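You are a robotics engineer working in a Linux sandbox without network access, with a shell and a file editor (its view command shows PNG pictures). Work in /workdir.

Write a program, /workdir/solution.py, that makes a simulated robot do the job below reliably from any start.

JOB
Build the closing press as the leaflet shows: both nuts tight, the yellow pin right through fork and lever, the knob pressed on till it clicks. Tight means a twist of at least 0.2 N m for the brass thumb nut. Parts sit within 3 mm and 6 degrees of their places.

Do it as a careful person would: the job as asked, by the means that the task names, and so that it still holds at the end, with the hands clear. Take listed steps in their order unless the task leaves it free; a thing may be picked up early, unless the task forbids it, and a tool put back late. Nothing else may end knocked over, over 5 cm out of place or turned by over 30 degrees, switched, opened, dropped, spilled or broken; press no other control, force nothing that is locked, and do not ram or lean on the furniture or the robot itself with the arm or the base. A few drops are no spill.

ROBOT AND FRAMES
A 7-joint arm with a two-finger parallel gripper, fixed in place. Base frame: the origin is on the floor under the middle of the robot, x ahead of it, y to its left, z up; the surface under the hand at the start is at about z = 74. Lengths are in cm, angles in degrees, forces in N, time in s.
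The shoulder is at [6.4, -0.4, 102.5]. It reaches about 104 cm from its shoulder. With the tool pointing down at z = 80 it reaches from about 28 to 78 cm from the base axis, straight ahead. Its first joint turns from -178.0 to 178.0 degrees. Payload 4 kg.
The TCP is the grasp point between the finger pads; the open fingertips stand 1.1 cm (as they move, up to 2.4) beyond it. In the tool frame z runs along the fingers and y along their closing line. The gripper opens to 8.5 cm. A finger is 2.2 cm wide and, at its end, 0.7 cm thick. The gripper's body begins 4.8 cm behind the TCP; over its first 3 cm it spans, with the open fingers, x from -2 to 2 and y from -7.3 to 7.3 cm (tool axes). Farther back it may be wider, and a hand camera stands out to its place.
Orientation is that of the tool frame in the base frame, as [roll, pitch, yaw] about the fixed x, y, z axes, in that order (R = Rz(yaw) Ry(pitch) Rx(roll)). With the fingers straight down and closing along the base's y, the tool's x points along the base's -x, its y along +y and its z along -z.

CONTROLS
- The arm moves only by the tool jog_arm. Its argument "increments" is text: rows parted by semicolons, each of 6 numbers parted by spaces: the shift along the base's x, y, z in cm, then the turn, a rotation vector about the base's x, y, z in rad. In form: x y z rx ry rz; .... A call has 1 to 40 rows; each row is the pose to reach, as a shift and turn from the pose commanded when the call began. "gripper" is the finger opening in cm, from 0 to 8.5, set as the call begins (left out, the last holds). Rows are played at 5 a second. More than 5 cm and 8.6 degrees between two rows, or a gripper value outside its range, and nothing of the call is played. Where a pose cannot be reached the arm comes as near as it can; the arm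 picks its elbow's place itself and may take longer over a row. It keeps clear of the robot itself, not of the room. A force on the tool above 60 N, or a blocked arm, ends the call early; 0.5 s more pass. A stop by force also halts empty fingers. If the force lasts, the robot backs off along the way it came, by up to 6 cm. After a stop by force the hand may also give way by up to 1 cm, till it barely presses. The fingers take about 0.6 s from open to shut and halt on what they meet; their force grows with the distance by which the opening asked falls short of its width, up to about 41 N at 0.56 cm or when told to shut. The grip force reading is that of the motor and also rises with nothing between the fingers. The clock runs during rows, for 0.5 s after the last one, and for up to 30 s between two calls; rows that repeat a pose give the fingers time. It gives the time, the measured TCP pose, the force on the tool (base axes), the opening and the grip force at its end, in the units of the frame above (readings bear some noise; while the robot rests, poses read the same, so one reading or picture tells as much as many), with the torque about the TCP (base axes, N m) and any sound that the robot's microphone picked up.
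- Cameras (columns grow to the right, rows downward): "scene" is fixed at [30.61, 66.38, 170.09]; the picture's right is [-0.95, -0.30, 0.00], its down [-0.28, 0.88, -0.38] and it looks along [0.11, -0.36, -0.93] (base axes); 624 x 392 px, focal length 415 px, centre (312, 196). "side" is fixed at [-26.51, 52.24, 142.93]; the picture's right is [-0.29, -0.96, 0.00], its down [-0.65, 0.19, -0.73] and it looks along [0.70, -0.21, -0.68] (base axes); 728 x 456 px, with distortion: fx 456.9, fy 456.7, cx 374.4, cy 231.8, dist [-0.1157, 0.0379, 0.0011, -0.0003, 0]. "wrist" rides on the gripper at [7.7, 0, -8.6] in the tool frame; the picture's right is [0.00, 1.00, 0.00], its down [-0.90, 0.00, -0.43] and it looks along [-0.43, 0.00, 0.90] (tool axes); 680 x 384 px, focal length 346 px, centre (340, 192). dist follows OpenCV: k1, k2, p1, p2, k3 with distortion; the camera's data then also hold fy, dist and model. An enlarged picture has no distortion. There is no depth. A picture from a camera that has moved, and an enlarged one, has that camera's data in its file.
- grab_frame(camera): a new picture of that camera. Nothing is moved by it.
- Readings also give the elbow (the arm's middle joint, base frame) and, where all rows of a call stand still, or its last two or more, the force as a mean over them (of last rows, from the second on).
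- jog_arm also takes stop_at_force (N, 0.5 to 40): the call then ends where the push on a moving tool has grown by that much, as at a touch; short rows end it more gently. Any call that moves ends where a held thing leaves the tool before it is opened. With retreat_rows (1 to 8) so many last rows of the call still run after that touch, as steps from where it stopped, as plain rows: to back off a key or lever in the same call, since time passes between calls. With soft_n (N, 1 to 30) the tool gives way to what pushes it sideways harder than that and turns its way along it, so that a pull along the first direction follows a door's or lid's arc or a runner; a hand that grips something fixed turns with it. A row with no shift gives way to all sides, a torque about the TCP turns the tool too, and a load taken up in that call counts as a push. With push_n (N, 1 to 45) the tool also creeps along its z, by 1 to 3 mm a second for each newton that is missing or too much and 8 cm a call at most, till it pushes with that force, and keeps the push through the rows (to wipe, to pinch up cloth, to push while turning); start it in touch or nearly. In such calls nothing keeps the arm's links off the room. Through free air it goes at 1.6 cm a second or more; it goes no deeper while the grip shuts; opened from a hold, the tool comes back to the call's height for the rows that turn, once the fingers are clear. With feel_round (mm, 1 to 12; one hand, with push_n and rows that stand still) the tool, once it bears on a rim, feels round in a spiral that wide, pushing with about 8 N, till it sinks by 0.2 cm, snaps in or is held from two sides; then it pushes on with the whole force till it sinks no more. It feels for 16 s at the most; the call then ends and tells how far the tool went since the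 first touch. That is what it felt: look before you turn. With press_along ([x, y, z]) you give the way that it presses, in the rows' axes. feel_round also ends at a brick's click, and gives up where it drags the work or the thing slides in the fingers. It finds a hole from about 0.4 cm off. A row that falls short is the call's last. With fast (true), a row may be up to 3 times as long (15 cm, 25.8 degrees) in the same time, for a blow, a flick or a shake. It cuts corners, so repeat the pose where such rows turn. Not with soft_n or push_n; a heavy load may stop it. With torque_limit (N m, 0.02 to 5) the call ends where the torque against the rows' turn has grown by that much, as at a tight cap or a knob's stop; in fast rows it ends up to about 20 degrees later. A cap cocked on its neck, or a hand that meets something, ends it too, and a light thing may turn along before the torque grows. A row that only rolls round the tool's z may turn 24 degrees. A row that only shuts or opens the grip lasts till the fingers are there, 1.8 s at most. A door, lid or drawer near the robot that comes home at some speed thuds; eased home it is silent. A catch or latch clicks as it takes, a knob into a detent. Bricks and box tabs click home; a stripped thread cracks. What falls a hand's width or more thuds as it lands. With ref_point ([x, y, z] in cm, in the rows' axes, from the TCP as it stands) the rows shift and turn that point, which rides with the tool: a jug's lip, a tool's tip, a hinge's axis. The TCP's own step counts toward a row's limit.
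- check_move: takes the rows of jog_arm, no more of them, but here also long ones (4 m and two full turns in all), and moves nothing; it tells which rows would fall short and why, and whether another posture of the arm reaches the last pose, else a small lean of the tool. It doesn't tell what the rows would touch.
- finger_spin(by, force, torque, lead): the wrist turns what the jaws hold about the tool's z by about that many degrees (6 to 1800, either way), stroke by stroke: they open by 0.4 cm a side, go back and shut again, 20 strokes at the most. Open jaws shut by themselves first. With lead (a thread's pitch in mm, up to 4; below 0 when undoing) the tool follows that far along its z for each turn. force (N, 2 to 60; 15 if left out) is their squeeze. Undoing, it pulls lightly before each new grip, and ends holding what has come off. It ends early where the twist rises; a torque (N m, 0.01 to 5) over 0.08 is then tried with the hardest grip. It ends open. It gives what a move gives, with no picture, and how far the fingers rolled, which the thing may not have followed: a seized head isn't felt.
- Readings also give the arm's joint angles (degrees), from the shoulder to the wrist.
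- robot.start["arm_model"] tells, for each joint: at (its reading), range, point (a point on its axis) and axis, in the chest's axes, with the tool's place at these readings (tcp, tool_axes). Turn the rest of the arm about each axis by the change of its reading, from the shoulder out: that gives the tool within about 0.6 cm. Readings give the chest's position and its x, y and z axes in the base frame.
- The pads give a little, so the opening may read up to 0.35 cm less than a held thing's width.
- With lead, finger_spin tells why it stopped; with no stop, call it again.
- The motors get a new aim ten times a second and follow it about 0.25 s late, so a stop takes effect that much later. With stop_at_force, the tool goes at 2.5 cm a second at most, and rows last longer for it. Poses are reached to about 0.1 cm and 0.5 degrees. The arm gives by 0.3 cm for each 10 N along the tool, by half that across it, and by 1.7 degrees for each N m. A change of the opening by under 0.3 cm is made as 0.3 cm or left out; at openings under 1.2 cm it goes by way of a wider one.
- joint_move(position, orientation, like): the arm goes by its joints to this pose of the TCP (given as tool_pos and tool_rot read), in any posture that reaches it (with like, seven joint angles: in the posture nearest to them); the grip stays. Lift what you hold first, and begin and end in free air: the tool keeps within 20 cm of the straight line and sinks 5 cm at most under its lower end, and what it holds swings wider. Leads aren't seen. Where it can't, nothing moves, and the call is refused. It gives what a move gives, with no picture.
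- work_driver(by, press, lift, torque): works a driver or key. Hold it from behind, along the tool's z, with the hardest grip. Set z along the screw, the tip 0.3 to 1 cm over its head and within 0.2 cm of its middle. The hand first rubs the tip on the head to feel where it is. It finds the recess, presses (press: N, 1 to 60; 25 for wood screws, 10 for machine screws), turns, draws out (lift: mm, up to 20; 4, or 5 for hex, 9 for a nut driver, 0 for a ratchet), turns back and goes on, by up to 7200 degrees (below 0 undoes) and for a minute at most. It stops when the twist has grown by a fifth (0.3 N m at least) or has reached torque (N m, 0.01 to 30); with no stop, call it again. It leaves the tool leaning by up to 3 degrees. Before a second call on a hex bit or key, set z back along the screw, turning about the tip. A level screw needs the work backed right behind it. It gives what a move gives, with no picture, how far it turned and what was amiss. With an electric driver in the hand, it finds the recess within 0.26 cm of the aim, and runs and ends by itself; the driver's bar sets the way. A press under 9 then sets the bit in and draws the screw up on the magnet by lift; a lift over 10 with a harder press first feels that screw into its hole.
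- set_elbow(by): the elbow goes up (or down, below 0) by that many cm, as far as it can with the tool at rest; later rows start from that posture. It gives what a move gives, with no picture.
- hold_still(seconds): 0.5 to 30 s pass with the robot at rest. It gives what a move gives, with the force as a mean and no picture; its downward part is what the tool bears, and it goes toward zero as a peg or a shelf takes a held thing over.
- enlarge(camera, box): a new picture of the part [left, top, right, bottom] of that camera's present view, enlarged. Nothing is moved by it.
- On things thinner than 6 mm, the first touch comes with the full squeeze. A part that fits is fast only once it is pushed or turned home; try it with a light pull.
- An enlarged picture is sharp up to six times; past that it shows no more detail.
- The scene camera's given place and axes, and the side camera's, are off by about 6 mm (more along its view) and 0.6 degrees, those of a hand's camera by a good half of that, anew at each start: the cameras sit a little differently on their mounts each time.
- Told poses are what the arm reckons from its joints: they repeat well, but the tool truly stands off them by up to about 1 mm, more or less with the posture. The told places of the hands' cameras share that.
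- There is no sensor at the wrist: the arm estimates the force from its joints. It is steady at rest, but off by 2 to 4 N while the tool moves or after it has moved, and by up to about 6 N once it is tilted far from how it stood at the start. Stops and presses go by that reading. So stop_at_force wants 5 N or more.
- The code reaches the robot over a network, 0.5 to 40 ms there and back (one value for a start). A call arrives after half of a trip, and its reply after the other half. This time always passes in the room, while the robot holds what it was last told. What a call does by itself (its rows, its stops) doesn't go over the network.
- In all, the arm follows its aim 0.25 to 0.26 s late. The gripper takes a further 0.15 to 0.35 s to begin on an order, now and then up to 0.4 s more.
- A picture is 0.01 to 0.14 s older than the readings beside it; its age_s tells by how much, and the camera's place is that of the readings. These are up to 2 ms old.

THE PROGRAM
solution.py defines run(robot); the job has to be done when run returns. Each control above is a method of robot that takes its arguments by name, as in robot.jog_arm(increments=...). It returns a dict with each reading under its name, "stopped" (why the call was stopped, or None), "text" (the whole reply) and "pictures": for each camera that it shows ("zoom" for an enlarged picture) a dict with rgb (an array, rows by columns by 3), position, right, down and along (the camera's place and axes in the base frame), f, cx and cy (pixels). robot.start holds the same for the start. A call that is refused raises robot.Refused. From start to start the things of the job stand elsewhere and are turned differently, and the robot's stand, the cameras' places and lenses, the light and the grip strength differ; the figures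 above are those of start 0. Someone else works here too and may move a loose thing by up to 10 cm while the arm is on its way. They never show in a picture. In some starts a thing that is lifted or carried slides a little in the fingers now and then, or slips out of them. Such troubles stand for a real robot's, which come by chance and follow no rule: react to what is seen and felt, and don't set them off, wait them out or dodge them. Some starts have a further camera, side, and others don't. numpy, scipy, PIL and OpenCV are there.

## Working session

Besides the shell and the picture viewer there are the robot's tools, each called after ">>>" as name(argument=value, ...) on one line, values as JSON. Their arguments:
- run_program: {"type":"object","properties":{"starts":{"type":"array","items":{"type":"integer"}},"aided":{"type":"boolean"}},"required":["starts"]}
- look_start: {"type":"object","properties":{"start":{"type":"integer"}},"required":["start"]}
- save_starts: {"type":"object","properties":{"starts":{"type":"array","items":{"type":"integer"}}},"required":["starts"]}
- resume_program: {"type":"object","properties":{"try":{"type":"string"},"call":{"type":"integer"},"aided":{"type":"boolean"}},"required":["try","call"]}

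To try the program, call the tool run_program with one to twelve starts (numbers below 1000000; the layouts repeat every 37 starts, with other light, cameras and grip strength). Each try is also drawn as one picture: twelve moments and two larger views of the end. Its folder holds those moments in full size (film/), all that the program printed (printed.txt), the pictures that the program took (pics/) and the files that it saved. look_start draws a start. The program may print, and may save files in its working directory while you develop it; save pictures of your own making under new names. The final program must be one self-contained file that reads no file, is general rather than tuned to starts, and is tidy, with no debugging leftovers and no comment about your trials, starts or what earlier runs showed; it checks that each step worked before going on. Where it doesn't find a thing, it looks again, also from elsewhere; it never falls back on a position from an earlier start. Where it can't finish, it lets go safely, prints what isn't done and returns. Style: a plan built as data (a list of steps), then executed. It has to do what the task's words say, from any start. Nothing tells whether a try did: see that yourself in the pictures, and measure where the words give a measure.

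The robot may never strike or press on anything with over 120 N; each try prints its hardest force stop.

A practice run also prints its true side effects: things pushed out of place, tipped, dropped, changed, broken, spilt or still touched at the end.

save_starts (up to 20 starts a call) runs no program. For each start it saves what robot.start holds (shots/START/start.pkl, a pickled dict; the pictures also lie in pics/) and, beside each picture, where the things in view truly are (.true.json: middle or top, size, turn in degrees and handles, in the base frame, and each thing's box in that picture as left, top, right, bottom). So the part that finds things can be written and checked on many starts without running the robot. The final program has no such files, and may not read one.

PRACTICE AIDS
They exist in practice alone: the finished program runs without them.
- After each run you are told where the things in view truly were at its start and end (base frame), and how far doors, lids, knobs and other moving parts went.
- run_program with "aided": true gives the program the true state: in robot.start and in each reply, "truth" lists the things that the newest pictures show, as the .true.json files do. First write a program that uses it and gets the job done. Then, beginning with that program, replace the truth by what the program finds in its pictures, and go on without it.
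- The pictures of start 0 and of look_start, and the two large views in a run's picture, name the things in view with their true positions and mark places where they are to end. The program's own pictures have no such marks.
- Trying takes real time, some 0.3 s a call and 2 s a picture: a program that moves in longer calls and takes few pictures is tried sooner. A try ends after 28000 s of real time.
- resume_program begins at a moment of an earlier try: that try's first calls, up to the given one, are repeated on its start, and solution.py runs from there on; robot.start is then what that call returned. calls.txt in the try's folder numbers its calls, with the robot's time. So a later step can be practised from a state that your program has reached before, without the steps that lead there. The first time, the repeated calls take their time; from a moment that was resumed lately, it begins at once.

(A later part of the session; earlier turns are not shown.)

```bash
cd /workdir && cat src/00*.py 2>/dev/null; cat src/10_geom.py src/20_models.py
```

```text
import contextlib
import itertools
from collections import namedtuple

import cv2
import numpy as np
from scipy import ndimage
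from scipy.spatial.transform import Rotation

# ---------------------------------------------------------------- poses

X, Y, Z = np.eye(3)


def pose(at=(0, 0, 0), turn=(0, 0, 0)):
    """4x4 pose from a place (cm) and a rotation vector (degrees)."""
    m = np.eye(4)
    m[:3, :3] = Rotation.from_rotvec(np.array(turn, float), degrees=True).as_matrix()
    m[:3, 3] = at
    return m


def inv(m):
    out = np.eye(4)
    out[:3, :3] = m[:3, :3].T
    out[:3, 3] = -m[:3, :3].T @ m[:3, 3]
    return out


def apply(m, points):
    return np.asarray(points, float) @ m[:3, :3].T + m[:3, 3]


def shifted(m, by):
    return pose(by) @ m


def turn_of(m):
    return Rotation.from_matrix(m[:3, :3]).as_rotvec(degrees=True)


def turned(m, turn, about=None):
    """The pose turned by a rotation vector (degrees) about its own origin, or about a point."""
    about = m[:3, 3] if about is None else np.asarray(about, float)
    return pose(about, turn) @ pose(-about) @ m


def blend(a, b, share):
    return shifted(turned(a, share * turn_of(b @ inv(a))), share * (b - a)[:3, 3])


def gap(a, b):
    """Distance (cm) and angle (degrees) between two poses."""
    return np.linalg.norm((a - b)[:3, 3]), np.linalg.norm(turn_of(a @ inv(b)))


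def yaw_of(m):
    return np.degrees(np.arctan2(m[1, 0], m[0, 0]))


def wrap(angle, period=360):
    return (angle + period / 2) % period - period / 2


def unit(v):
    return v / (np.linalg.norm(v, axis=-1, keepdims=True) + 1e-12)


def angle_between(a, b):
    return np.degrees(np.arccos(np.clip(unit(a) @ unit(b), -1, 1)))


# ---------------------------------------------------------------- shapes

class Solid:
    """A convex piece of a shape: what lies behind all `faces` and within `radius` of `mid` over the `curved` axes.

    A hole only adds its rims to the outline; a solid that is not drawn only hides and obstructs.
    """

    def __init__(self, corners, faces, lines=(), curved=(), colour=None, hole=False, drawn=True):
        corners = np.array(corners, float)
        self.mid, self.half = (corners.max(0) + corners.min(0)) / 2, np.ptp(corners, axis=0) / 2
        self.faces = np.array(faces, float).reshape(-1, 3)
        self.levels = (corners @ self.faces.T).max(0)
        self.lines, self.curved = list(lines), list(curved)
        self.radius = self.half[self.curved[0]] if curved else 0.0
        self.colour, self.hole, self.drawn = colour, hole, drawn

    def distance(self, points):
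        q = points @ self.faces.T - self.levels
        if self.curved:
            q = np.c_[q, np.linalg.norm((points - self.mid)[:, self.curved], axis=1) - self.radius]
        return q.max(1)

    def skin(self, step=0.4):
        """Points spread over the surface."""
        steps = [np.linspace(-h, h, int(2 * h / step) + 2) for h in self.half]
        points = np.stack(np.meshgrid(*steps), -1).reshape(-1, 3)
        if self.curved:
            out = np.linalg.norm(points[:, self.curved], axis=1, keepdims=True)
            points[:, self.curved] *= self.radius / np.maximum(out, self.radius)
        return self.mid + points[np.abs(self.distance(self.mid + points)) < 0.05]

    def entry(self, eye, rays, grow=0.0):
        """Where along each ray from the eye the solid begins (inf for a miss)."""
        rate = rays @ self.faces.T + 1e-12
        cut = (self.levels + grow - self.faces @ eye) / rate
        near = np.where(rate < 0, cut, 0).max(1, initial=0)
        far = np.where(rate > 0, cut, np.inf).min(1, initial=np.inf)
        if self.curved:
            d, c = rays[:, self.curved], (eye - self.mid)[self.curved]
            a, b = (d * d).sum(1) + 1e-12, d @ c
            disc = b * b - a * (c @ c - (self.radius + grow) ** 2)
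            root = np.sqrt(np.maximum(disc, 0))
            near = np.maximum(near, (-b - root) / a)
            far = np.where(disc > 0, np.minimum(far, (-b + root) / a), -1)
        return np.where(near < far, near, np.inf)

    def outline(self, eye, step):
        """Points and directions of the edges, with the contours that a curved face shows to the eye."""
        def shares(length):
            n = max(1, int(length / step))
            return (np.arange(n)[:, None] + 0.5) / n

        def line(a, b):
            t = shares(np.linalg.norm(b - a))
            return a + t * (b - a), np.tile(unit(b - a), (len(t), 1))

        def ring(centre, a, b, radius):
            t = 2 * np.pi * shares(max(2 * np.pi * radius, 12 * step))
            return centre + radius * (np.cos(t) * a + np.sin(t) * b), np.cos(t) * b - np.sin(t) * a

        out = [line(a, b) for a, b in self.lines]
        if self.curved:
            axes = np.eye(3)[self.curved]
            to_eye = (eye - self.mid) @ axes.T @ axes
            sine = min(self.radius / (np.linalg.norm(to_eye) + 1e-9), 1)
            centre = self.mid + unit(to_eye) * self.radius * sine
            radius = self.radius * np.sqrt(1 - sine ** 2)
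            if len(axes) == 2:
                length = self.faces[0] * self.half
                side = radius * unit(np.cross(length, to_eye))
                for s in (-1, 1):
                    out.append(ring(self.mid + s * length, *axes, self.radius))
                    if not self.hole and sine < 1:
                        out.append(line(centre + s * side - length, centre + s * side + length))
            else:
                a = unit(np.cross(to_eye, [0.6, 0.8, 0]))
                out.append(ring(centre, a, unit(np.cross(to_eye, a)), radius))
        return np.vstack([p for p, _ in out]), np.vstack([t for _, t in out])


def span_of(value):
    """A single number stands for the span from minus it to plus it."""
    return (-value, value) if np.isscalar(value) else tuple(sorted(value))


def prism(polygon, span, colour=None, axis=2, **kw):
    """A convex polygon over the other two axes, drawn out along `axis`."""
    along = np.eye(3)[axis]
    ring = np.insert(np.array(polygon, float), axis, 0, axis=1)
    sides = unit(np.cross(np.roll(ring, -1, 0) - ring, along))
    sides *= np.sign(((ring - ring.mean(0)) * sides).sum(1, keepdims=True))
    low, high = (ring + s * along for s in span_of(span))
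    lines = [*zip(low, np.roll(low, -1, 0)), *zip(high, np.roll(high, -1, 0)), *zip(low, high)]
    return Solid([*low, *high], [along, -along, *sides], lines, colour=colour, **kw)


def box(x, y, z, colour=None, **kw):
    (x0, x1), (y0, y1) = span_of(x), span_of(y)
    return prism([(x0, y0), (x1, y0), (x1, y1), (x0, y1)], z, colour, **kw)


def drum(radius, span, colour=None, at=(0, 0), axis=2, **kw):
    along = np.eye(3)[axis]
    corners = [np.insert(np.add(at, s * radius), axis, end) for s, end in zip((-1.0, 1.0), span_of(span))]
    return Solid(corners, [along, -along], curved=[i for i in range(3) if i != axis], colour=colour, **kw)


def ball(radius, at, colour=None):
    return Solid([np.add(at, -radius), np.add(at, radius)], [], curved=(0, 1, 2), colour=colour)


class Body(namedtuple('Body', 'solids pose')):
    """A shape (a list of solids) at a pose."""

    def distance(self, points):
        local = apply(inv(self.pose), points)
        return np.min([s.distance(local) for s in self.solids if not s.hole], axis=0)

    def skin(self):
        return apply(self.pose, np.vstack([s.skin() for s in self.solids if not s.hole]))

    def hides(self, eye, points, grow):
        back = inv(self.pose)
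        eye, points = apply(back, eye), apply(back, points)
        return np.min([s.entry(eye, points - eye, grow) for s in self.solids if not s.hole], axis=0) < 1

    def outline(self, eye, step):
        """The edge points (own frame) that the body itself leaves in sight, and their directions."""
        local_eye = apply(inv(self.pose), eye)
        points, tangents = [], []
        for solid in (s for s in self.solids if s.drawn):
            p, t = solid.outline(local_eye, step)
            keep = np.ones(len(p), bool)
            for other in self.solids:
                if other is not solid and not solid.hole and not other.hole:
                    keep &= other.distance(p) > 0.004
            points.append(p[keep])
            tangents.append(t[keep])
        points, tangents = np.vstack(points), np.vstack(tangents)
        seen = ~self.hides(eye, apply(self.pose, points), -0.012)
        return points[seen], tangents[seen]


# ---------------------------------------------------------------- the hand

WRIST_CAMERA = np.array([[0, -0.9026, -0.4305, 7.68], [1, 0, 0, 0], [0, -0.4305, 0.9026, -8.55], [0, 0, 0, 1]])
PICTURE, FOCAL = np.array([680, 384]), 346
WIDE_OPEN = 8.5
PAD_POINT = 0.8  # a part is held this far behind the fingertips


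def fingertip(opening):
    """How far the fingertips stand beyond the TCP."""
    return 2.39 - 0.985 * (5.715 - np.sqrt(5.715 ** 2 - (opening / 2 - 0.55) ** 2))


def pads(opening):
    tip, corner, solids = fingertip(opening), 0.52, []
    for side in (-1, 1):
        y = (side * (opening / 2 + 0.018), side * (opening / 2 + 0.678))
        solids += [box(1.1, y, (tip - 3.75, tip - corner)), box(1.1 - corner, y, (tip - corner, tip))]
        solids += [drum(corner, y, at=(s * (1.1 - corner), tip - corner), axis=1) for s in (-1, 1)]
    return solids


def hand_blocks(shut, opening):
    """The room that the hand takes between two openings: spans of x, |y| and z in the tool frame."""
    tip, inner, outer = fingertip(shut), shut / 2, opening / 2
    return np.array([
        [(-1.1, 1.1), (inner, outer + 0.7), (tip - 3.75, tip)],
        [(-0.7, 0.7), (inner, outer + 1.3), (tip - 4, tip - 0.5)],
        [(-1.9, 1.9), (inner, outer + 2.9), (-5, tip - 3.75)],
        [(-2, 2), (-1, outer + 3.2), (-6.3, -4.8)],
        [(-2, 2), (-1, 5.6 + 0.4 * outer), (-10, -6.3)],
        [(-3.75, 3.75), (-1, 3.75), (-14, -8.3)],
        [(-5.5, -3.2), (-1, 1.6), (-12, -8.3)],
        [(6.7, 9.4), (-1, 1.4), (-13.5, -8.2)],
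        [(-4.7, 7.6), (-1, 4.7), (-35, -13.5)]])


# ---------------------------------------------------------------- the kit

PLATE, SHOULDER, POST_TOP, POST_X = 1.6, 9.45, 12.68, 5.5
SIDES = (-1, 1)
UPRIGHT = np.eye(4)


def slab(x, y, z, corner, colour):
    """A bar with its upright edges chamfered."""
    (x0, x1), (y0, y1) = span_of(x), span_of(y)
    return prism([(x0, y0 + corner), (x0 + corner, y0), (x1 - corner, y0), (x1, y0 + corner),
                  (x1, y1 - corner), (x1 - corner, y1), (x0 + corner, y1), (x0, y1 - corner)], z, colour)


def lying(height, length, tilt=90):
    """A round part on its side: its foot's middle is at that height."""
    return pose((-length / 2, 0, height), tilt * Y)


# fold: how often the shape repeats in a turn about its z (0: round); hold: the point that goes between the pads;
# widths: the axes it can be gripped along, with its width there; rests: how it can lie, the usual way first.
Part = namedtuple('Part', 'name solids fold hold widths rests')

BASE = Part('base', [
    box(7.8, 4.51, (0, PLATE), 'steel'),
    box(2.3, 1.6, (PLATE - 0.6, PLATE), hole=True, drawn=False),
    *(solid for s in SIDES for solid in (
        box((7.8 * s, 10 * s), 1.2, (0, 0.6), 'steel'),
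        drum(0.59, (PLATE, SHOULDER), at=(POST_X * s, 0)),
        drum(0.4, (SHOULDER, POST_TOP - 0.15), at=(POST_X * s, 0), drawn=False),
        drum(0.29, (POST_TOP - 0.15, POST_TOP), at=(POST_X * s, 0))))],
    2, None, {}, [UPRIGHT])
DIE = Part('die', [
    box(2.2, 1.5, (0, 2.2), 'brass'), box(1.25, 0.43, (1.7, 2.2), hole=True)],
    2, (0, 0, 2.0), {1: 3.0, 0: 4.4}, [UPRIGHT])
SPRING = Part('spring', [
    drum(0.88, (0, 4.5), 'steel'), drum(0.68, (0, 4.5), hole=True)],
    0, (0, 0, 3.7), {1: 1.76}, [UPRIGHT])
RAM = Part('ram bar', [
    slab(7, 1.5, (0, 1.4), 0.2, 'steel'), drum(0.6, (0, 1.4), hole=True),
    *(drum(0.72, (0, 1.4), at=(POST_X * s, 0), hole=True) for s in SIDES)],
    2, (0, 0, 1.0), {1: 3.0}, [UPRIGHT])
PUNCH = Part('punch', [
    drum(0.49, (0, 2.8), 'black'), drum(0.98, (2.8, 3.8), 'black')],
    0, (0, 0, 3.75), {1: 1.96}, [UPRIGHT])
SPACER = Part('spacer', [
    drum(1.3, (0, 2.1), 'red'), drum(0.72, (0, 2.1), hole=True)],
    0, (0, 0, 1.3), {1: 2.6}, [UPRIGHT])
BRIDGE = Part('bridge', [
    slab(7, (-2.1, 1.5), (0, 1.4), 0.2, 'blue'), box(1.5, (1.5, 5.6), (0, 1.4), 'blue'),
    box((-1.5, -0.655), (2.7, 5.6), (1.4, 5), 'blue'), box((0.655, 1.4), (2.7, 5.6), (1.4, 5), 'blue'),
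    box(0.655, (5.05, 5.6), (1.4, 4.6), 'blue'), box(0.655, (3.8, 5.05), (1.4, 2.8), 'blue', drawn=False),
    drum(0.73, (0, 1.4), hole=True), *(drum(0.53, (0, 1.4), at=(POST_X * s, 0), hole=True) for s in SIDES)],
    1, (-0.05, 3.9, 3.0), {0: 2.9}, [UPRIGHT])
NUT = Part('thumb nut', [
    drum(1.31, (0.5, 1.5), 'brass'), drum(0.8, (0, 0.5), 'brass'), drum(0.425, (0, 1.5), hole=True)],
    0, (0, 0, 1.25), {1: 2.65}, [UPRIGHT])
ROD = Part('push rod', [
    drum(0.6, (0, 3.8)), drum(0.5, (3.8, 3.9), 'steel')],
    0, (0, 0, 3.5), {1: 1.2}, [UPRIGHT])
LEVER = Part('lever', [
    prism([(-5.42, 0), (0.6, 0), (1, 0.4), (1, 1.6), (0.6, 2), (-4.62, 2), (-5.42, 1.5)], 0.6, 'steel', axis=0),
    drum(0.29, (-10.3, -5.42), at=(0, 1.05), axis=1), drum(0.69, (0.63, 1.4), 'steel', at=(0, -10.85)),
    drum(0.31, (1.4, 2.7), at=(0, -10.85)), drum(0.55, 0.6, at=(0, 1), axis=0, hole=True)],
    1, (0, -3.4, 1.15), {0: 1.2}, [UPRIGHT])
PIN = Part('pin', [
    drum(0.7, (2.6, 3.8), 'brass'), drum(0.4, (0.3, 2.6)), drum(0.25, (0, 0.3), drawn=False)],
    0, (0, 0, 3.75), {1: 1.4}, [lying(0.37, 3.8, 83)])
KNOB = Part('knob', [
    ball(1.39, (0, 0, 1.1), 'black')],
    0, (0, 0, 1.25), {1: 2.78}, [UPRIGHT])
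PLAINEST_FIRST = [BRIDGE, RAM, DIE, SPACER, NUT, KNOB, LEVER, PIN, PUNCH, ROD, SPRING]
```

```bash
cd /workdir && cat src/30_vision.py src/35_spot.py
```

```text
# ---------------------------------------------------------------- pictures

# Hues as log(red / green) and log(blue / green), against the grey of the press's base.
HUES = {'mat': (-0.23, -0.15), 'steel': (0.01, 0.02), 'red': (0.9, -0.1), 'brass': (0.24, -0.9),
        'blue': (-0.3, 0.42), 'wood': (0.3, -0.3)}
BLACK_BELOW = -0.68


class View:
    """A picture with its camera. `mount` corrects the told place of the camera; `grey` is its white balance."""

    def __init__(self, picture, mount=None, grey=None):
        self.rgb, self.grey = np.ascontiguousarray(picture['rgb']), grey
        self.f, self.centre = picture['f'], np.array([picture['cx'], picture['cy']]) - 0.5
        self.size = np.array(self.rgb.shape[1::-1])
        self.told = pose(picture['position'])
        axes = np.column_stack([picture['right'], picture['down'], picture['along']])
        self.told[:3, :3] = Rotation.from_matrix(axes).as_matrix()
        self.pose = self.told if mount is None else self.told @ mount
        self._slopes = None

    @property
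    def eye(self):
        return self.pose[:3, 3]

    def project(self, points, camera=None):
        p = apply(inv(self.pose if camera is None else camera), points)
        return self.f * p[..., :2] / np.maximum(p[..., 2:], 0.1) + self.centre

    def rays(self, pixels):
        p = (np.asarray(pixels, float) - self.centre) / self.f
        return np.concatenate([p, np.ones_like(p[..., :1])], -1) @ self.pose[:3, :3].T

    def on_level(self, pixels, z):
        rays = self.rays(pixels)
        return self.eye + rays * (z - self.eye[2]) / np.minimum(rays[..., 2:], -1e-3)

    def shows(self, pixels, margin=3):
        return ((pixels > margin) & (pixels < self.size - 1 - margin)).all(-1)

    def scale(self, point):
        """Pixels to the cm at that point."""
        return self.f / max((point - self.eye) @ self.pose[:3, 2], 1)

    def tones(self, pixels=None):
        """The two hue values and the log of the brightness, at these pixels or everywhere."""
        rgb = cv2.blur(self.rgb, (3, 3)) if pixels is None else sample(self.rgb, pixels[None])[0]
        logs = np.log(rgb + np.float32(3))
        return np.stack([logs[..., 0] - logs[..., 1], logs[..., 2] - logs[..., 1], logs[..., 1]], -1)

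    def has_colour(self, colour, pixels=None):
        a, b, light = np.moveaxis(self.tones(pixels) - self.grey, -1, 0)
        nearest = np.argmin([(a - u) ** 2 + (b - v) ** 2 for u, v in HUES.values()], axis=0)
        if colour in ('steel', 'black'):
            return (nearest == list(HUES).index('steel')) & ((light < BLACK_BELOW) == (colour == 'black'))
        return nearest == list(HUES).index(colour)

    def edge_profiles(self, pixels, normals, reach):
        """Edge strength (in units of the picture's grain) along each normal, at every half pixel."""
        if self._slopes is None:
            soft = cv2.GaussianBlur(np.sqrt(self.rgb.astype(np.float32) + 6), (0, 0), 0.9)
            slopes = [cv2.Sobel(soft, cv2.CV_32F, *d) for d in ((1, 0), (0, 1))]
            grain = max(np.median(np.linalg.norm(slopes[0][::3, ::3], axis=2)), 0.08)
            self._slopes = [s / grain for s in slopes]
        offsets = np.arange(-2 * reach, 2 * reach + 1) / 2
        tangents = normals[:, ::-1] * [1, -1]
        line = pixels[:, None] + offsets[:, None] * normals[:, None]
        gx, gy = (np.mean([sample(s, line + k * tangents[:, None]) for k in (-1.2, 0, 1.2)], axis=0)
                  for s in self._slopes)
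        across, along = (np.linalg.norm(gx * d[:, :1, None] + gy * d[:, 1:, None], axis=2)
                         for d in (normals, tangents))
        return np.maximum(across - 0.6 * along, 0)


def sample(image, pixels):
    return cv2.remap(image, pixels.astype(np.float32), None, cv2.INTER_LINEAR, borderMode=cv2.BORDER_REPLICATE)


class Edges:
    """The outline of a body as a view should show it, and the edges found in the picture near to it."""

    def __init__(self, view, body, others=(), reach=4, count=400):
        self.view, self.reach = view, int(np.ceil(reach))
        scale = view.scale(body.pose[:3, 3])
        step = max(3 / scale, sum(s.half.sum() for s in body.solids if s.drawn) * 3 / count)
        points, tangents = body.outline(view.eye, step)
        world = apply(body.pose, points)
        pixels = view.project(world)
        ahead = view.project(apply(body.pose, points + 0.01 * tangents)) - pixels
        keep = view.shows(pixels) & (np.linalg.norm(ahead, axis=1) > 0.002 * scale)
        for other in others:
            keep &= ~other.hides(view.eye, world, 0.03)
        self.points, self.pixels = points[keep], pixels[keep]
        self.normals = unit(ahead[keep])[:, ::-1] * [1, -1]
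        self.peaks = np.zeros((len(self.points), 4 * self.reach + 1))
        self.offsets = self.peaks + np.arange(-2 * self.reach, 2 * self.reach + 1) / 2
        if len(self.points):
            g = view.edge_profiles(self.pixels, self.normals, self.reach)
            left, mid, right = g[:, :-2], g[:, 1:-1], g[:, 2:]
            top = (mid > left) & (mid >= right) & (mid > 2.0)
            self.peaks[:, 1:-1] = top * mid / (mid + 6)
            self.offsets[:, 1:-1] += top * 0.25 * (left - right) / np.minimum(left - 2 * mid + right, -1e-6)

    def travel(self, body_pose, camera=None):
        """How far (pixels) each point lies along its normal with the body at that pose."""
        return ((self.view.project(apply(body_pose, self.points), camera) - self.pixels) * self.normals).sum(1)

    def support(self, travel, width):
        """Mean edge strength met by the outline, for each row of `travel`."""
        span = np.arange(-int(4 * width), int(4 * width) + 1)
        padded = np.pad(self.peaks, ((0, 0), (len(span), len(span))))
        spread = np.max([np.roll(padded, k, 1) * np.exp(-0.5 * (k / 2 / width) ** 2) for k in span], axis=0)
        index = np.clip(np.rint(2 * (travel + self.reach)).astype(int) + len(span), 0, spread.shape[1] - 1)
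        return spread[np.arange(len(self.points)), index].sum(-1)

    def match(self, travel, width):
        """Offset and weight of the likeliest edge for each point."""
        likely = self.peaks / (1 + ((self.offsets - travel[:, None]) / width) ** 2) ** 2
        best = likely.argmax(1)
        rows = np.arange(len(best))
        return self.offsets[rows, best], likely[rows, best]


def jacobian(function, x, steps):
    base = function(x)
    return base, np.column_stack([(function(x + d) - base) / h for d, h in zip(np.diag(steps), steps)])


def refine(edges, travel, x, spread, widths=(2.5, 1.5, 1.0, 0.8, 0.7, 0.7)):
    """Least squares on the matched edges; travel(x) lists each outline's travel, `spread` is the prior on x."""
    for width in widths:
        now, slope = jacobian(lambda v: np.concatenate(travel(v)), x, spread * 1e-3)
        found = [e.match(t, width) for e, t in zip(edges, travel(x))]
        goal, weight = (np.concatenate(column) for column in zip(*found))
        normal = slope.T @ (weight[:, None] * slope) + np.diag(1 / spread ** 2)
        x = x + np.linalg.solve(normal, slope.T @ (weight * (goal - now)) - x / spread ** 2)
    return x


Fit = namedtuple('Fit', 'pose score count')


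def fit_body(views, body, spread, others=(), rounds=2, pivot=None):
    """Moves a body until its outline lies on the edges in the views.

    `spread` is how far it may be off: shifts (cm) and turns (degrees) along and about the axes of `pivot`.
    The score is the share of the outline that meets an edge.
    """
    spread = np.array(spread, float)
    free = spread > 0
    pivot = pose(body.pose[:3, 3]) if pivot is None else pivot
    start = inv(pivot) @ body.pose
    random = np.random.default_rng(0)

    def placed(x):
        full = np.zeros(6)
        full[free] = x
        return pivot @ pose(full[:3], full[3:]) @ start

    size = max(np.linalg.norm(np.abs(apply(start, s.mid)) + s.half) for s in body.solids)
    slack = np.hypot(spread[:3].max(), np.radians(spread[3:].max()) * size)
    x, spread = np.zeros(free.sum()), spread[free]
    for attempt in range(rounds):
        wide = attempt == 0
        edges = [Edges(v, Body(body.solids, placed(x)), others,
                       np.clip(1.6 * slack * v.scale(pivot[:3, 3]), 4, 70) if wide else 5) for v in views]
        edges = [e for e in edges if len(e.points)]
        if sum(len(e.points) for e in edges) < 12:
            return Fit(body.pose, 0.0, 0)
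        if wide:
            slopes = [jacobian(lambda v: e.travel(placed(v)), x, spread * 1e-3)[1] for e in edges]
            elite, noise = np.zeros((1, len(x))), np.diag(spread * 0.7)
            for width in np.geomspace(max(1.5, edges[0].reach / 10), 1.0, 5):
                tries = elite[random.integers(len(elite), size=1500)] + random.normal(size=(1500, len(x))) @ noise
                tries = np.vstack([elite, np.clip(tries, -1.5 * spread, 1.5 * spread)])
                merit = sum(e.support(tries @ s.T, width) for e, s in zip(edges, slopes))
                elite = tries[np.argsort(-merit)[:24]]
                noise = 0.45 * np.linalg.cholesky(np.atleast_2d(np.cov(elite.T)) + np.diag((0.02 * spread) ** 2)).T
            x = elite[0]
        x = refine(edges, lambda v: [e.travel(placed(v)) for e in edges], x, spread)
    met = np.concatenate([e.match(e.travel(placed(x)), 1.6)[1] for e in edges])
    return Fit(placed(x), float(np.mean(np.minimum(met / 0.35, 1))), len(met))


def colour_share(views, body, others=()):
    """How much of what the body shows from above has its colour in the views."""
    skin, back = body.skin(), inv(body.pose)
    low, high = skin.min(0), skin.max(0)
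    spots = low + np.random.default_rng(0).random((500, 3)) * (high - low) * (X + Y)
    eye = apply(back, (low + high) / 2 + 500 * Z)
    rays = apply(back, spots) - eye
    depths = np.array([s.entry(eye, rays, 0.02 if s.hole else -0.04) for s in body.solids])
    hits = []
    for index, solid in enumerate(body.solids):
        on = (depths.argmin(0) == index) & np.isfinite(depths[index])
        if solid.colour and on.any():
            points = apply(body.pose, eye + rays[on] * depths[index, on, None])
            for view in views:
                seen = view.shows(view.project(points))
                for other in others:
                    seen &= ~other.hides(view.eye, points, 0.03)
                if seen.any():
                    hits.append(view.has_colour(solid.colour, view.project(points[seen])))
    return float(np.concatenate(hits).mean()) if hits else 0.0


def calibrate(base_views, finger_views, base_pose, mount):
    """Fits the wrist camera's mount and the base's pose to views of the base and of the robot's own fingers."""
    for spread in (0.3, 0.3, 0.1):
        edges, starts = [], []
        for view, solids, at in ([(v, BASE.solids, base_pose) for v in base_views]
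                                 + [(v, pads(w), np.eye(4)) for v, w in finger_views]):
            view.pose = view.told @ mount
            loose = (1, 1, 1, 0, 0, 4) if solids is BASE.solids else (1, 1, 1, 0, 0, 2)
            starts.append(fit_body([view], Body(solids, at), spread * np.array(loose)).pose)
            edges.append(Edges(view, Body(solids, starts[-1]), count=600))

        def travel(x):
            places = [base_pose @ pose(x[6:9], x[9] * Z)] * len(base_views) + [np.eye(4)] * len(finger_views)
            return [e.travel(p, e.view.told @ mount @ pose(x[:3], x[3:6])) for e, p in zip(edges, places)]

        prior = np.array([0.4] * 6 + [1, 1, 1, 2])
        x = np.zeros(10)
        for _ in range(2):
            now, slope = jacobian(lambda v: np.concatenate(travel(v)), x, prior * 1e-3)
            x = x - np.linalg.solve(slope.T @ slope + np.diag(1 / prior ** 2), slope.T @ now + x / prior ** 2)
        x = refine(edges, travel, x, prior, (3, 2, 2, 1.5))
        mount, base_pose = mount @ pose(x[:3], x[3:6]), base_pose @ pose(x[6:9], x[9] * Z)
    return mount, base_pose


class Plan:
    """The views laid flat over a patch of the table, on any level, to look for a shape from above."""

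    def __init__(self, views, frame, half, cell=0.125):
        self.views, self.cell = views, cell
        self.size = tuple(int(2 * h / cell) for h in half)
        self.corner = frame @ pose([-half[0], -half[1], 0])
        self._edges = {}

    def flat(self, view, image, level):
        """The image as it falls on that level, and where it does."""
        to_camera = inv(view.pose) @ self.corner @ pose(level * Z)
        lens = np.array([[view.f, 0, view.centre[0]], [0, view.f, view.centre[1]], [0, 0, 1]])
        warp = lens @ (to_camera[:3, [0, 1, 3]] * [self.cell, self.cell, 1])
        inside = np.pad(np.ones(view.size[::-1] - 8, np.float32), 4)
        return [cv2.warpPerspective(i, warp, self.size, flags=cv2.WARP_INVERSE_MAP | cv2.INTER_LINEAR)
                for i in (image, inside)]

    def edges(self, level):
        """Edge directions as doubled angles (cosine and sine), averaged over the views."""
        if level not in self._edges:
            total, count = 0, 0.25
            for view in self.views:
                soft = cv2.GaussianBlur(np.sqrt(view.rgb.astype(np.float32) + 6), (0, 0), 0.9)
                image, seen = self.flat(view, soft, level)
                gx, gy = (cv2.Sobel(image, cv2.CV_32F, *d) for d in ((1, 0), (0, 1)))
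                doubled = np.array([np.einsum('ijk,ijk->ij', *pair) for pair in ((gx - gy, gx + gy), (2 * gx, gy))])
                total = total + seen * doubled / (np.hypot(*doubled) + 2.5)
                count = count + seen
            self._edges[level] = [cv2.GaussianBlur(m, (0, 0), 0.8) for m in total / count]
        return self._edges[level]

    def spot(self, part, rest, most):
        """The poses at which the part's outline, lying that way, best meets edges."""
        body = Body(part.solids, rest)
        points, tangents = body.outline(apply(rest, np.mean([s.mid for s in part.solids], axis=0)) + 30 * Z, 0.15)
        points, tangents = apply(rest, points), tangents @ rest[:3, :3].T
        points, tangents = (a[np.abs(tangents[:, 2]) < 0.5] for a in (points, tangents))
        levels = np.round(points[:, 2] * 2) / 2
        radius = np.linalg.norm(points[:, :2], axis=1).max()
        fold = part.fold if rest[2, 2] ** 2 > 0.9 else 1
        yaws = np.arange(0, 360 / fold, max(4, 14 / radius)) if fold else [0]
        half = int(radius / self.cell) + 2
        scores, best_yaw = np.zeros((2, *self.size[::-1]), np.float32)
        for yaw in yaws:
            turn = pose(turn=yaw * Z)
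            columns, rows = np.rint(apply(turn, points)[:, :2] / self.cell).astype(int).T + half
            doubled = 2 * np.arctan2(*apply(turn, tangents)[:, 1::-1].T) + np.pi
            score = 0
            for level in np.unique(levels):
                on = levels == level
                if on.mean() > 0.15:
                    for found, wanted in zip(self.edges(level), (np.cos(doubled), np.sin(doubled))):
                        kernel = np.zeros((2 * half + 1, 2 * half + 1), np.float32)
                        np.add.at(kernel, (rows[on], columns[on]), wanted[on] / len(points))
                        score = score + cv2.filter2D(found, -1, kernel, borderType=cv2.BORDER_CONSTANT)
            best_yaw[score > scores] = yaw
            scores = np.maximum(scores, score)
        rows, columns = np.nonzero((scores == cv2.dilate(scores, np.ones((15, 15)))) & (scores > 0.1))
        peaks = sorted(zip(rows, columns), key=lambda at: -scores[at])[:most]
        return [(self.corner @ pose([c * self.cell, r * self.cell, 0], best_yaw[r, c] * Z) @ rest, scores[r, c])
                for r, c in peaks]
```

```bash
cd /workdir && cat src/40_hand.py src/50_bench.py
```

```text
# ---------------------------------------------------------------- the arm

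class Trouble(Exception):
    """A step did not go as it should."""


SHOULDER_AT = np.array([6.0, 0.0, 102.5])
UPPER_ARM, FOREARM, WRIST_TO_TCP = 42.1, 31.4, 30.95
NEAREST, FARTHEST, WRIST_BEND = 26.5, 71.5, 110
DOWN = pose(turn=180 * X)  # fingers down, the camera toward +x


def azimuth(point):
    return np.degrees(np.arctan2(*(point - SHOULDER_AT)[1::-1]))


def tool_pose(at, twist, lean=(0, 0, 0)):
    """Twist 0 has the camera away from the robot; the lean is a turn in axes that look away from the robot."""
    return pose(at, azimuth(at) * Z) @ pose(turn=lean) @ pose(turn=twist * Z) @ DOWN


def twist_and_lean(tool):
    local = pose(turn=-azimuth(tool[:3, 3]) * Z) @ tool @ DOWN
    lean = unit(np.cross(Z, local[:3, 2])) * angle_between(Z, local[:3, 2])
    return yaw_of(pose(turn=-lean) @ local), lean


def wrist_of(tool):
    return tool[:3, 3] - WRIST_TO_TCP * tool[:3, 2] - SHOULDER_AT


def reachable(tool):
    """Whether the arm reaches this pose with its elbow up and with room left in its joints."""
    wrist = wrist_of(tool)
    span = np.linalg.norm(wrist)
    if not NEAREST <= span <= FARTHEST:
        return False
    along = (span ** 2 + UPPER_ARM ** 2 - FOREARM ** 2) / (2 * span)
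    up = unit(Z - unit(wrist) * unit(wrist)[2])
    elbow = along * unit(wrist) + np.sqrt(UPPER_ARM ** 2 - along ** 2) * up
    return angle_between(wrist - elbow, tool[:3, 2]) <= WRIST_BEND


def drawn_in(tool):
    """The pose, shifted toward the robot where the arm is too short for it."""
    wrist = wrist_of(tool)
    excess = np.linalg.norm(wrist[:2]) - np.sqrt(FARTHEST ** 2 - wrist[2] ** 2)
    return shifted(tool, -max(excess, 0) * unit(wrist * (X + Y)))


class Hand:
    """The robot's moves and pictures, in poses."""

    def __init__(self, robot):
        self.robot, self.mount, self.grey = robot, np.eye(4), None
        self.ceiling = robot.start['tool_pos'][2]
        self.note(robot.start)
        self.aim = self.tool

    def note(self, reply):
        self.reply, self.opening = reply, reply['width']
        self.tool = pose(reply['tool_pos'])
        self.tool[:3, :3] = Rotation.from_euler('xyz', reply['tool_rot'], degrees=True).as_matrix()

    def call(self, name, **arguments):
        """A control that moves the arm by its own lights."""
        self.note(getattr(self.robot, name)(**arguments))
        self.aim = self.tool
        return self.reply

    def jog(self, path, **options):
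        """Plays the poses as rows. Tells whether the last one was reached."""
        while path:
            count = sum(1 for _ in itertools.takewhile(lambda p: gap(p, self.aim)[1] < 165, path[:40]))
            rows, path = path[:count], path[count:]
            start = self.aim
            steps = [[*(p - start)[:3, 3], *np.radians(turn_of(p @ inv(start)))] for p in rows]
            text = '; '.join(' '.join(f'{value:.5f}' for value in step) for step in steps)
            self.note(self.robot.jog_arm(increments=text, **options))
            distance, angle = gap(self.tool, rows[-1])
            if self.reply['stopped'] or distance > 1.2 or angle > 4:
                line = [blend(a, b, t) for a, b in zip([start, *rows], rows) for t in np.linspace(0, 1, 21)]
                nearest = min(line, key=lambda p: gap(p, self.tool)[0])
                self.aim = nearest if np.all(np.less(gap(nearest, self.tool), (0.3, 1.5))) else self.tool
                return False
            self.aim = rows[-1]
        return True

    def line(self, start, goal, step=4.0):
        distance, angle = gap(start, goal)
        count = int(max(distance / step, angle / 7.5)) + 1
        return [blend(start, goal, (k + 1) / count) for k in range(count)]

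    def move(self, goal, step=4.0, **options):
        return self.jog(self.line(self.aim, goal, step), **options)

    def travel(self, goal, level=None, **options):
        """Goes up to the travelling level, round the robot and down again, the wrist never turning over its stop."""
        level = self.ceiling if level is None else level
        ends = [drawn_in(shifted(p, max(level - p[2, 3], 0) * Z)) for p in (self.aim, goal)]
        polar = []
        for end in ends:
            at, (twist, lean) = end[:3, 3], twist_and_lean(end)
            polar.append(np.r_[azimuth(at), np.linalg.norm((at - SHOULDER_AT)[:2]), at[2], twist, lean])
        polar[0][3] -= 360 * np.round((polar[0][3] - self.reply['joint angles'][6]) / 360)
        marks = [ends[0]]
        for share in np.linspace(0, 1, 13)[1:]:
            bearing, radius, z, twist, *lean = polar[0] + share * (polar[1] - polar[0])
            at = SHOULDER_AT * (X + Y) + apply(pose(turn=bearing * Z), [radius, 0, z])
            marks.append(drawn_in(tool_pose(at, twist, lean)))
        marks = [self.aim, *marks, goal]
        fine = [p for a, b in zip(marks, marks[1:]) for p in self.line(a, b, 0.5)]
        path = [self.aim]
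        for here, ahead in zip(fine, fine[1:]):
            room = np.clip(0.8 + 0.7 * min(gap(here, self.aim)[0], gap(here, goal)[0]), 0, 4.5)
            if np.any(np.greater(gap(path[-1], ahead), (room, 8.2))):
                path.append(here)
        if not self.jog([*path[1:], goal], **options):
            raise Trouble(f"the arm did not get through ({self.reply['stopped'] or 'out of reach'})")

    def unfold(self):
        """Rises and takes the plain posture: elbow up, wrist well away from its stops."""
        at = SHOULDER_AT * (X + Y) + apply(pose(turn=azimuth(self.aim[:3, 3]) * Z), [46, 0, self.ceiling])
        twist = np.clip(self.reply['joint angles'][6], -100, 100)
        self.travel(tool_pose(at, twist), gripper=WIDE_OPEN)
        if abs(self.reply['joint angles'][2]) > 40:
            angles = Rotation.from_matrix(self.aim[:3, :3]).as_euler('xyz', degrees=True)
            with contextlib.suppress(self.robot.Refused):
                self.call('joint_move', position=at.tolist(), orientation=angles.tolist(),
                          like=[azimuth(at), 20, 0, 70, 0, 90, twist])

    def settle(self, goal, tolerance=0.025):
        """Brings the measured pose to the goal; the joints' friction leaves it up to a millimetre off the aim."""
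        for _ in range(3):
            if gap(self.tool, goal)[0] > tolerance:
                self.move(shifted(self.aim, 0.8 * (goal - self.tool)[:3, 3]))

    def grip(self, opening):
        self.jog([self.aim] * 4, gripper=float(opening))

    def fingers(self):
        """The hand as a body, for what it hides."""
        blocks = hand_blocks(self.opening, self.opening)[1:3]
        backs = [box(x, (s * (y[0] + 0.3), s * y[1]), z) for x, y, z in blocks for s in SIDES]
        return Body(pads(self.opening) + backs, self.tool)

    def picture(self, box):
        reply = self.robot.enlarge(camera='wrist', box=[float(edge) for edge in box])
        return View(reply['pictures']['zoom'], self.mount, self.grey)

    def close_up(self, points, margin=0.7):
        """A picture enlarged to hold these points and a margin (cm) round them."""
        p = apply(inv(self.tool @ WRIST_CAMERA @ self.mount), points)
        depth = np.maximum(p[:, 2:], 1)
        low, high = (np.clip(pick(FOCAL * (p[:, :2] + s * margin) / depth, axis=0) + PICTURE / 2, 0, PICTURE)
                     for pick, s in ((np.min, -1), (np.max, 1)))
        half = PICTURE / 2 * max(*(high - low) / PICTURE, 0.3)
        middle = np.clip((low + high) / 2, half, PICTURE - half)
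        return self.picture(np.round([*(middle - half), *(middle + half)]))
# ---------------------------------------------------------------- the bench

TABLE_GUESS = 74.0
OVER_FINGERS = (122, 0, 558, 245)  # the part of the wrist picture that the fingers stay out of
FINGERS = (110, 124, 570, 384)
WORK_AREA, WORK_HALF = (-3, -3, 0), (38, 30)  # round the base, in its frame


Thing = namedtuple('Thing', 'part pose')


def body_of(thing):
    return Body(thing.part.solids, thing.pose)


def middle_of(thing):
    return apply(thing.pose, np.mean([s.mid for s in thing.part.solids], axis=0))


class Bench:
    """What the robot knows of the table, and the looks that it takes."""

    def __init__(self, hand):
        self.hand = hand
        self.frame = pose(TABLE_GUESS * Z)
        self.built, self.loose = [], []

    def look(self, point, twist, distance, lean=(0, 0, 0), **options):
        """A picture of that point from the travelling level or above, the tool leaning as far as the reach asks."""
        ray = WRIST_CAMERA[:3, :3] @ unit(np.r_[np.reshape(OVER_FINGERS, (2, 2)).mean(0) - PICTURE / 2, FOCAL])
        for extra in sorted(range(-50, 41, 5), key=abs):
            tool = tool_pose(point, twist, np.add(lean, extra * Y)) @ pose(-WRIST_CAMERA[:3, 3] - distance * ray)
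            along = tool[:3, :3] @ ray
            tool = shifted(tool, along * max(self.hand.ceiling - tool[2, 3], 0) / along[2])
            if reachable(tool):
                self.hand.travel(tool, **options)
                return self.hand.picture(OVER_FINGERS)
        raise Trouble('no place to look from')

    def find_base(self):
        hand = self.hand
        hand.ceiling = TABLE_GUESS + 40
        hand.unfold()
        first = azimuth(hand.aim[:3, 3])
        for bearing in (first + turn for turn in (0, 40, -40, 80, -80, 120, -120)):
            if abs(bearing) > 120:
                continue
            centre = pose(SHOULDER_AT * (X + Y) + TABLE_GUESS * Z, bearing * Z) @ pose(56 * X)
            wide = self.look(centre[:3, 3], 0, 66)
            for guess, score in Plan([wide], centre, (24, 40), 0.25).spot(BASE, UPRIGHT, 2):
                if score > 0.3 and self.confirm_base(guess):
                    return
        raise Trouble('the base of the press is not to be seen')

    def confirm_base(self, guess):
        """Checks the guess from near by; then measures the base and the camera's mount together."""
        hand = self.hand
        if guess[:2, 1] @ (guess[:3, 3] - SHOULDER_AT)[:2] < 0:
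            guess = turned(guess, 180 * Z)
        views = [self.look(guess[:3, 3], 0, 48)]
        fit = fit_body(views, Body(BASE.solids, guess), (1.2, 1.2, 0.6, 0, 0, 4))
        if fit.score < 0.6:
            return False
        hand.ceiling = fit.pose[2, 3] + 23
        middle = fit.pose[:3, 3] + 3 * Z
        views += [self.look(middle, *how) for how in (
            (-60, 42, -22 * X), (-100, 29), (0, 29, -25 * Y), (100, 29), (60, 42, 22 * X))]
        fingers = hand.picture(FINGERS)
        fingers.told = inv(hand.tool) @ fingers.told
        hand.mount, self.frame = calibrate(views, [(fingers, hand.opening)], fit.pose, np.eye(4))
        plate = apply(self.frame, [(x, y, PLATE) for x in (-3, 0, 3) for y in (-3, 3)])
        hand.grey = np.median([v.tones(v.project(plate)) for v in views], axis=(0, 1))
        self.built = [Thing(BASE, self.frame)]
        return True

    def candidates(self, views, plan, part, rest, taken):
        """Where the part may lie that way, the likeliest first, leaving out the room of the things `taken`."""
        found = []
        for at, edges in plan.spot(part, rest, 10):
            middle = middle_of(Thing(part, at))
            column = middle + np.arange(-2, 3)[:, None] * Z
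            if all(body_of(other).distance(column).min() > 0.3 for other in taken):
                found.append((edges * (0.3 + colour_share(views, Body(part.solids, at))), at))
        return [Thing(part, at) for merit, at in sorted(found, key=lambda f: -f[0]) if merit > 0.4]

    def survey(self, wanted):
        """Looks over the whole work area and notes where the wanted parts lie."""
        spots = [(x, y) for x in (-23, -2, 19) for y in (-16, 9)]
        views = [self.look(apply(self.frame, [x, y, 0]), twist, 42)
                 for twist, order in ((80, spots), (-80, spots[::-1])) for x, y in order]
        fine, coarse = (Plan(views, self.frame @ pose(WORK_AREA), WORK_HALF, cell) for cell in (0.14, 0.25))
        self.loose = []
        for part in PLAINEST_FIRST:
            count = sum(p is part for p in wanted)
            if count:
                plan = coarse if part in (RAM, BRIDGE, LEVER) else fine
                self.loose += self.candidates(views, plan, part, part.rests[0], self.built + self.loose)[:count]

    def examine(self, thing):
        """Looks at a noted thing from three sides. Gives it as it lies now (or None), and what stands round it."""
        part, middle = thing.part, middle_of(thing)
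        side = np.sign(self.hand.reply['joint angles'][6]) or 1
        views = [self.look(middle, side * twist, 33, gripper=WIDE_OPEN) for twist in (95, 0, -95)]
        self.loose = [other for other in self.loose if other is not thing]
        patch = self.frame @ pose(apply(inv(self.frame), middle) * (X + Y))
        twins = [other for other in self.loose if other.part is part]
        for guess in self.guesses(views, patch, thing, self.built + twins):
            others = [body_of(o) for o in self.built + self.loose if gap(o.pose, guess.pose)[0] < 14]
            turn = 0 if guess.pose[2, 2] ** 2 > 0.9 and not part.fold else 5
            fit = fit_body(views, body_of(guess), (0.3, 0.3, 0.1, 0, 0, turn), others, pivot=pose(middle_of(guess)))
            found = Thing(part, fit.pose)
            if fit.score > 0.55 and colour_share(views, body_of(found), others) > 0.3:
                self.loose.append(found)
                return found, self.obstacles(views, found)
        return None, None

    def guesses(self, views, patch, thing, taken):
        yield thing
        plan = Plan(views, patch, (16, 16), 0.14)
        for rest in thing.part.rests:
            yield from self.candidates(views, plan, thing.part, rest, taken)[:3]

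    def obstacles(self, views, thing):
        """Points on all that stands near the thing: the known bodies, and the room that no view sees through."""
        known = [other for other in self.built + self.loose if gap(other.pose, thing.pose)[0] < 30]
        steps, levels = np.arange(-14, 14.1, 0.4), np.arange(0.4, 16, 0.5)
        grid = np.stack(np.meshgrid(steps, steps, levels, indexing='ij'), -1)
        grid = grid + [*middle_of(thing)[:2], self.frame[2, 3]]
        seen, free = np.zeros((2, *grid.shape[:3]), int)
        for view in views:
            pixels = view.project(grid)
            shown = view.shows(pixels)
            columns, rows = np.rint(pixels[shown]).astype(int).T
            seen += shown
            free[shown] |= ~strange_pixels(view, [body_of(other) for other in known])[rows, columns]
        full = (seen > 1) & ~free.astype(bool)
        inside = 0.4 * cv2.distanceTransform(full[:, :, :2].any(2).astype(np.uint8), cv2.DIST_L2, 3)
        full &= (levels < 6 + 1.4 * inside[..., None]) & (inside[..., None] > 0)
        shell = full & ~ndimage.binary_erosion(full, border_value=1)
        return np.vstack([grid[shell], *(body_of(other).skin() for other in known if other is not thing)])


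def strange_pixels(view, bodies):
    """Where a view shows neither the table, nor what lies beyond its edge, nor one of these bodies."""
    def disc(size):
        return cv2.getStructuringElement(cv2.MORPH_ELLIPSE, (size, size))

    def hull(mask, pixels):
        cv2.fillConvexPoly(mask, cv2.convexHull(np.clip(pixels, -3000, 3000).astype(np.int32)), 1)

    mat = cv2.morphologyEx(view.has_colour('mat').astype(np.uint8), cv2.MORPH_OPEN, disc(3))
    table, known = np.zeros((2, *mat.shape), np.uint8)
    hull(table, np.argwhere(mat)[:, ::-1] if mat.any() else np.zeros((1, 2)))
    pale = view.has_colour('steel') & (view.tones()[..., 2] - view.grey[2] > -0.4)
    pale = cv2.morphologyEx(cv2.morphologyEx(pale.astype(np.uint8), cv2.MORPH_OPEN, disc(5)), cv2.MORPH_CLOSE, disc(61))
    for body in bodies:
        for solid in body.solids:
            hull(known, view.project(apply(body.pose, solid.skin())))
    strange = (table | pale) & (1 - mat) & (1 - cv2.dilate(known, disc(13)))
    return cv2.morphologyEx(strange, cv2.MORPH_OPEN, disc(7)).astype(bool)
```

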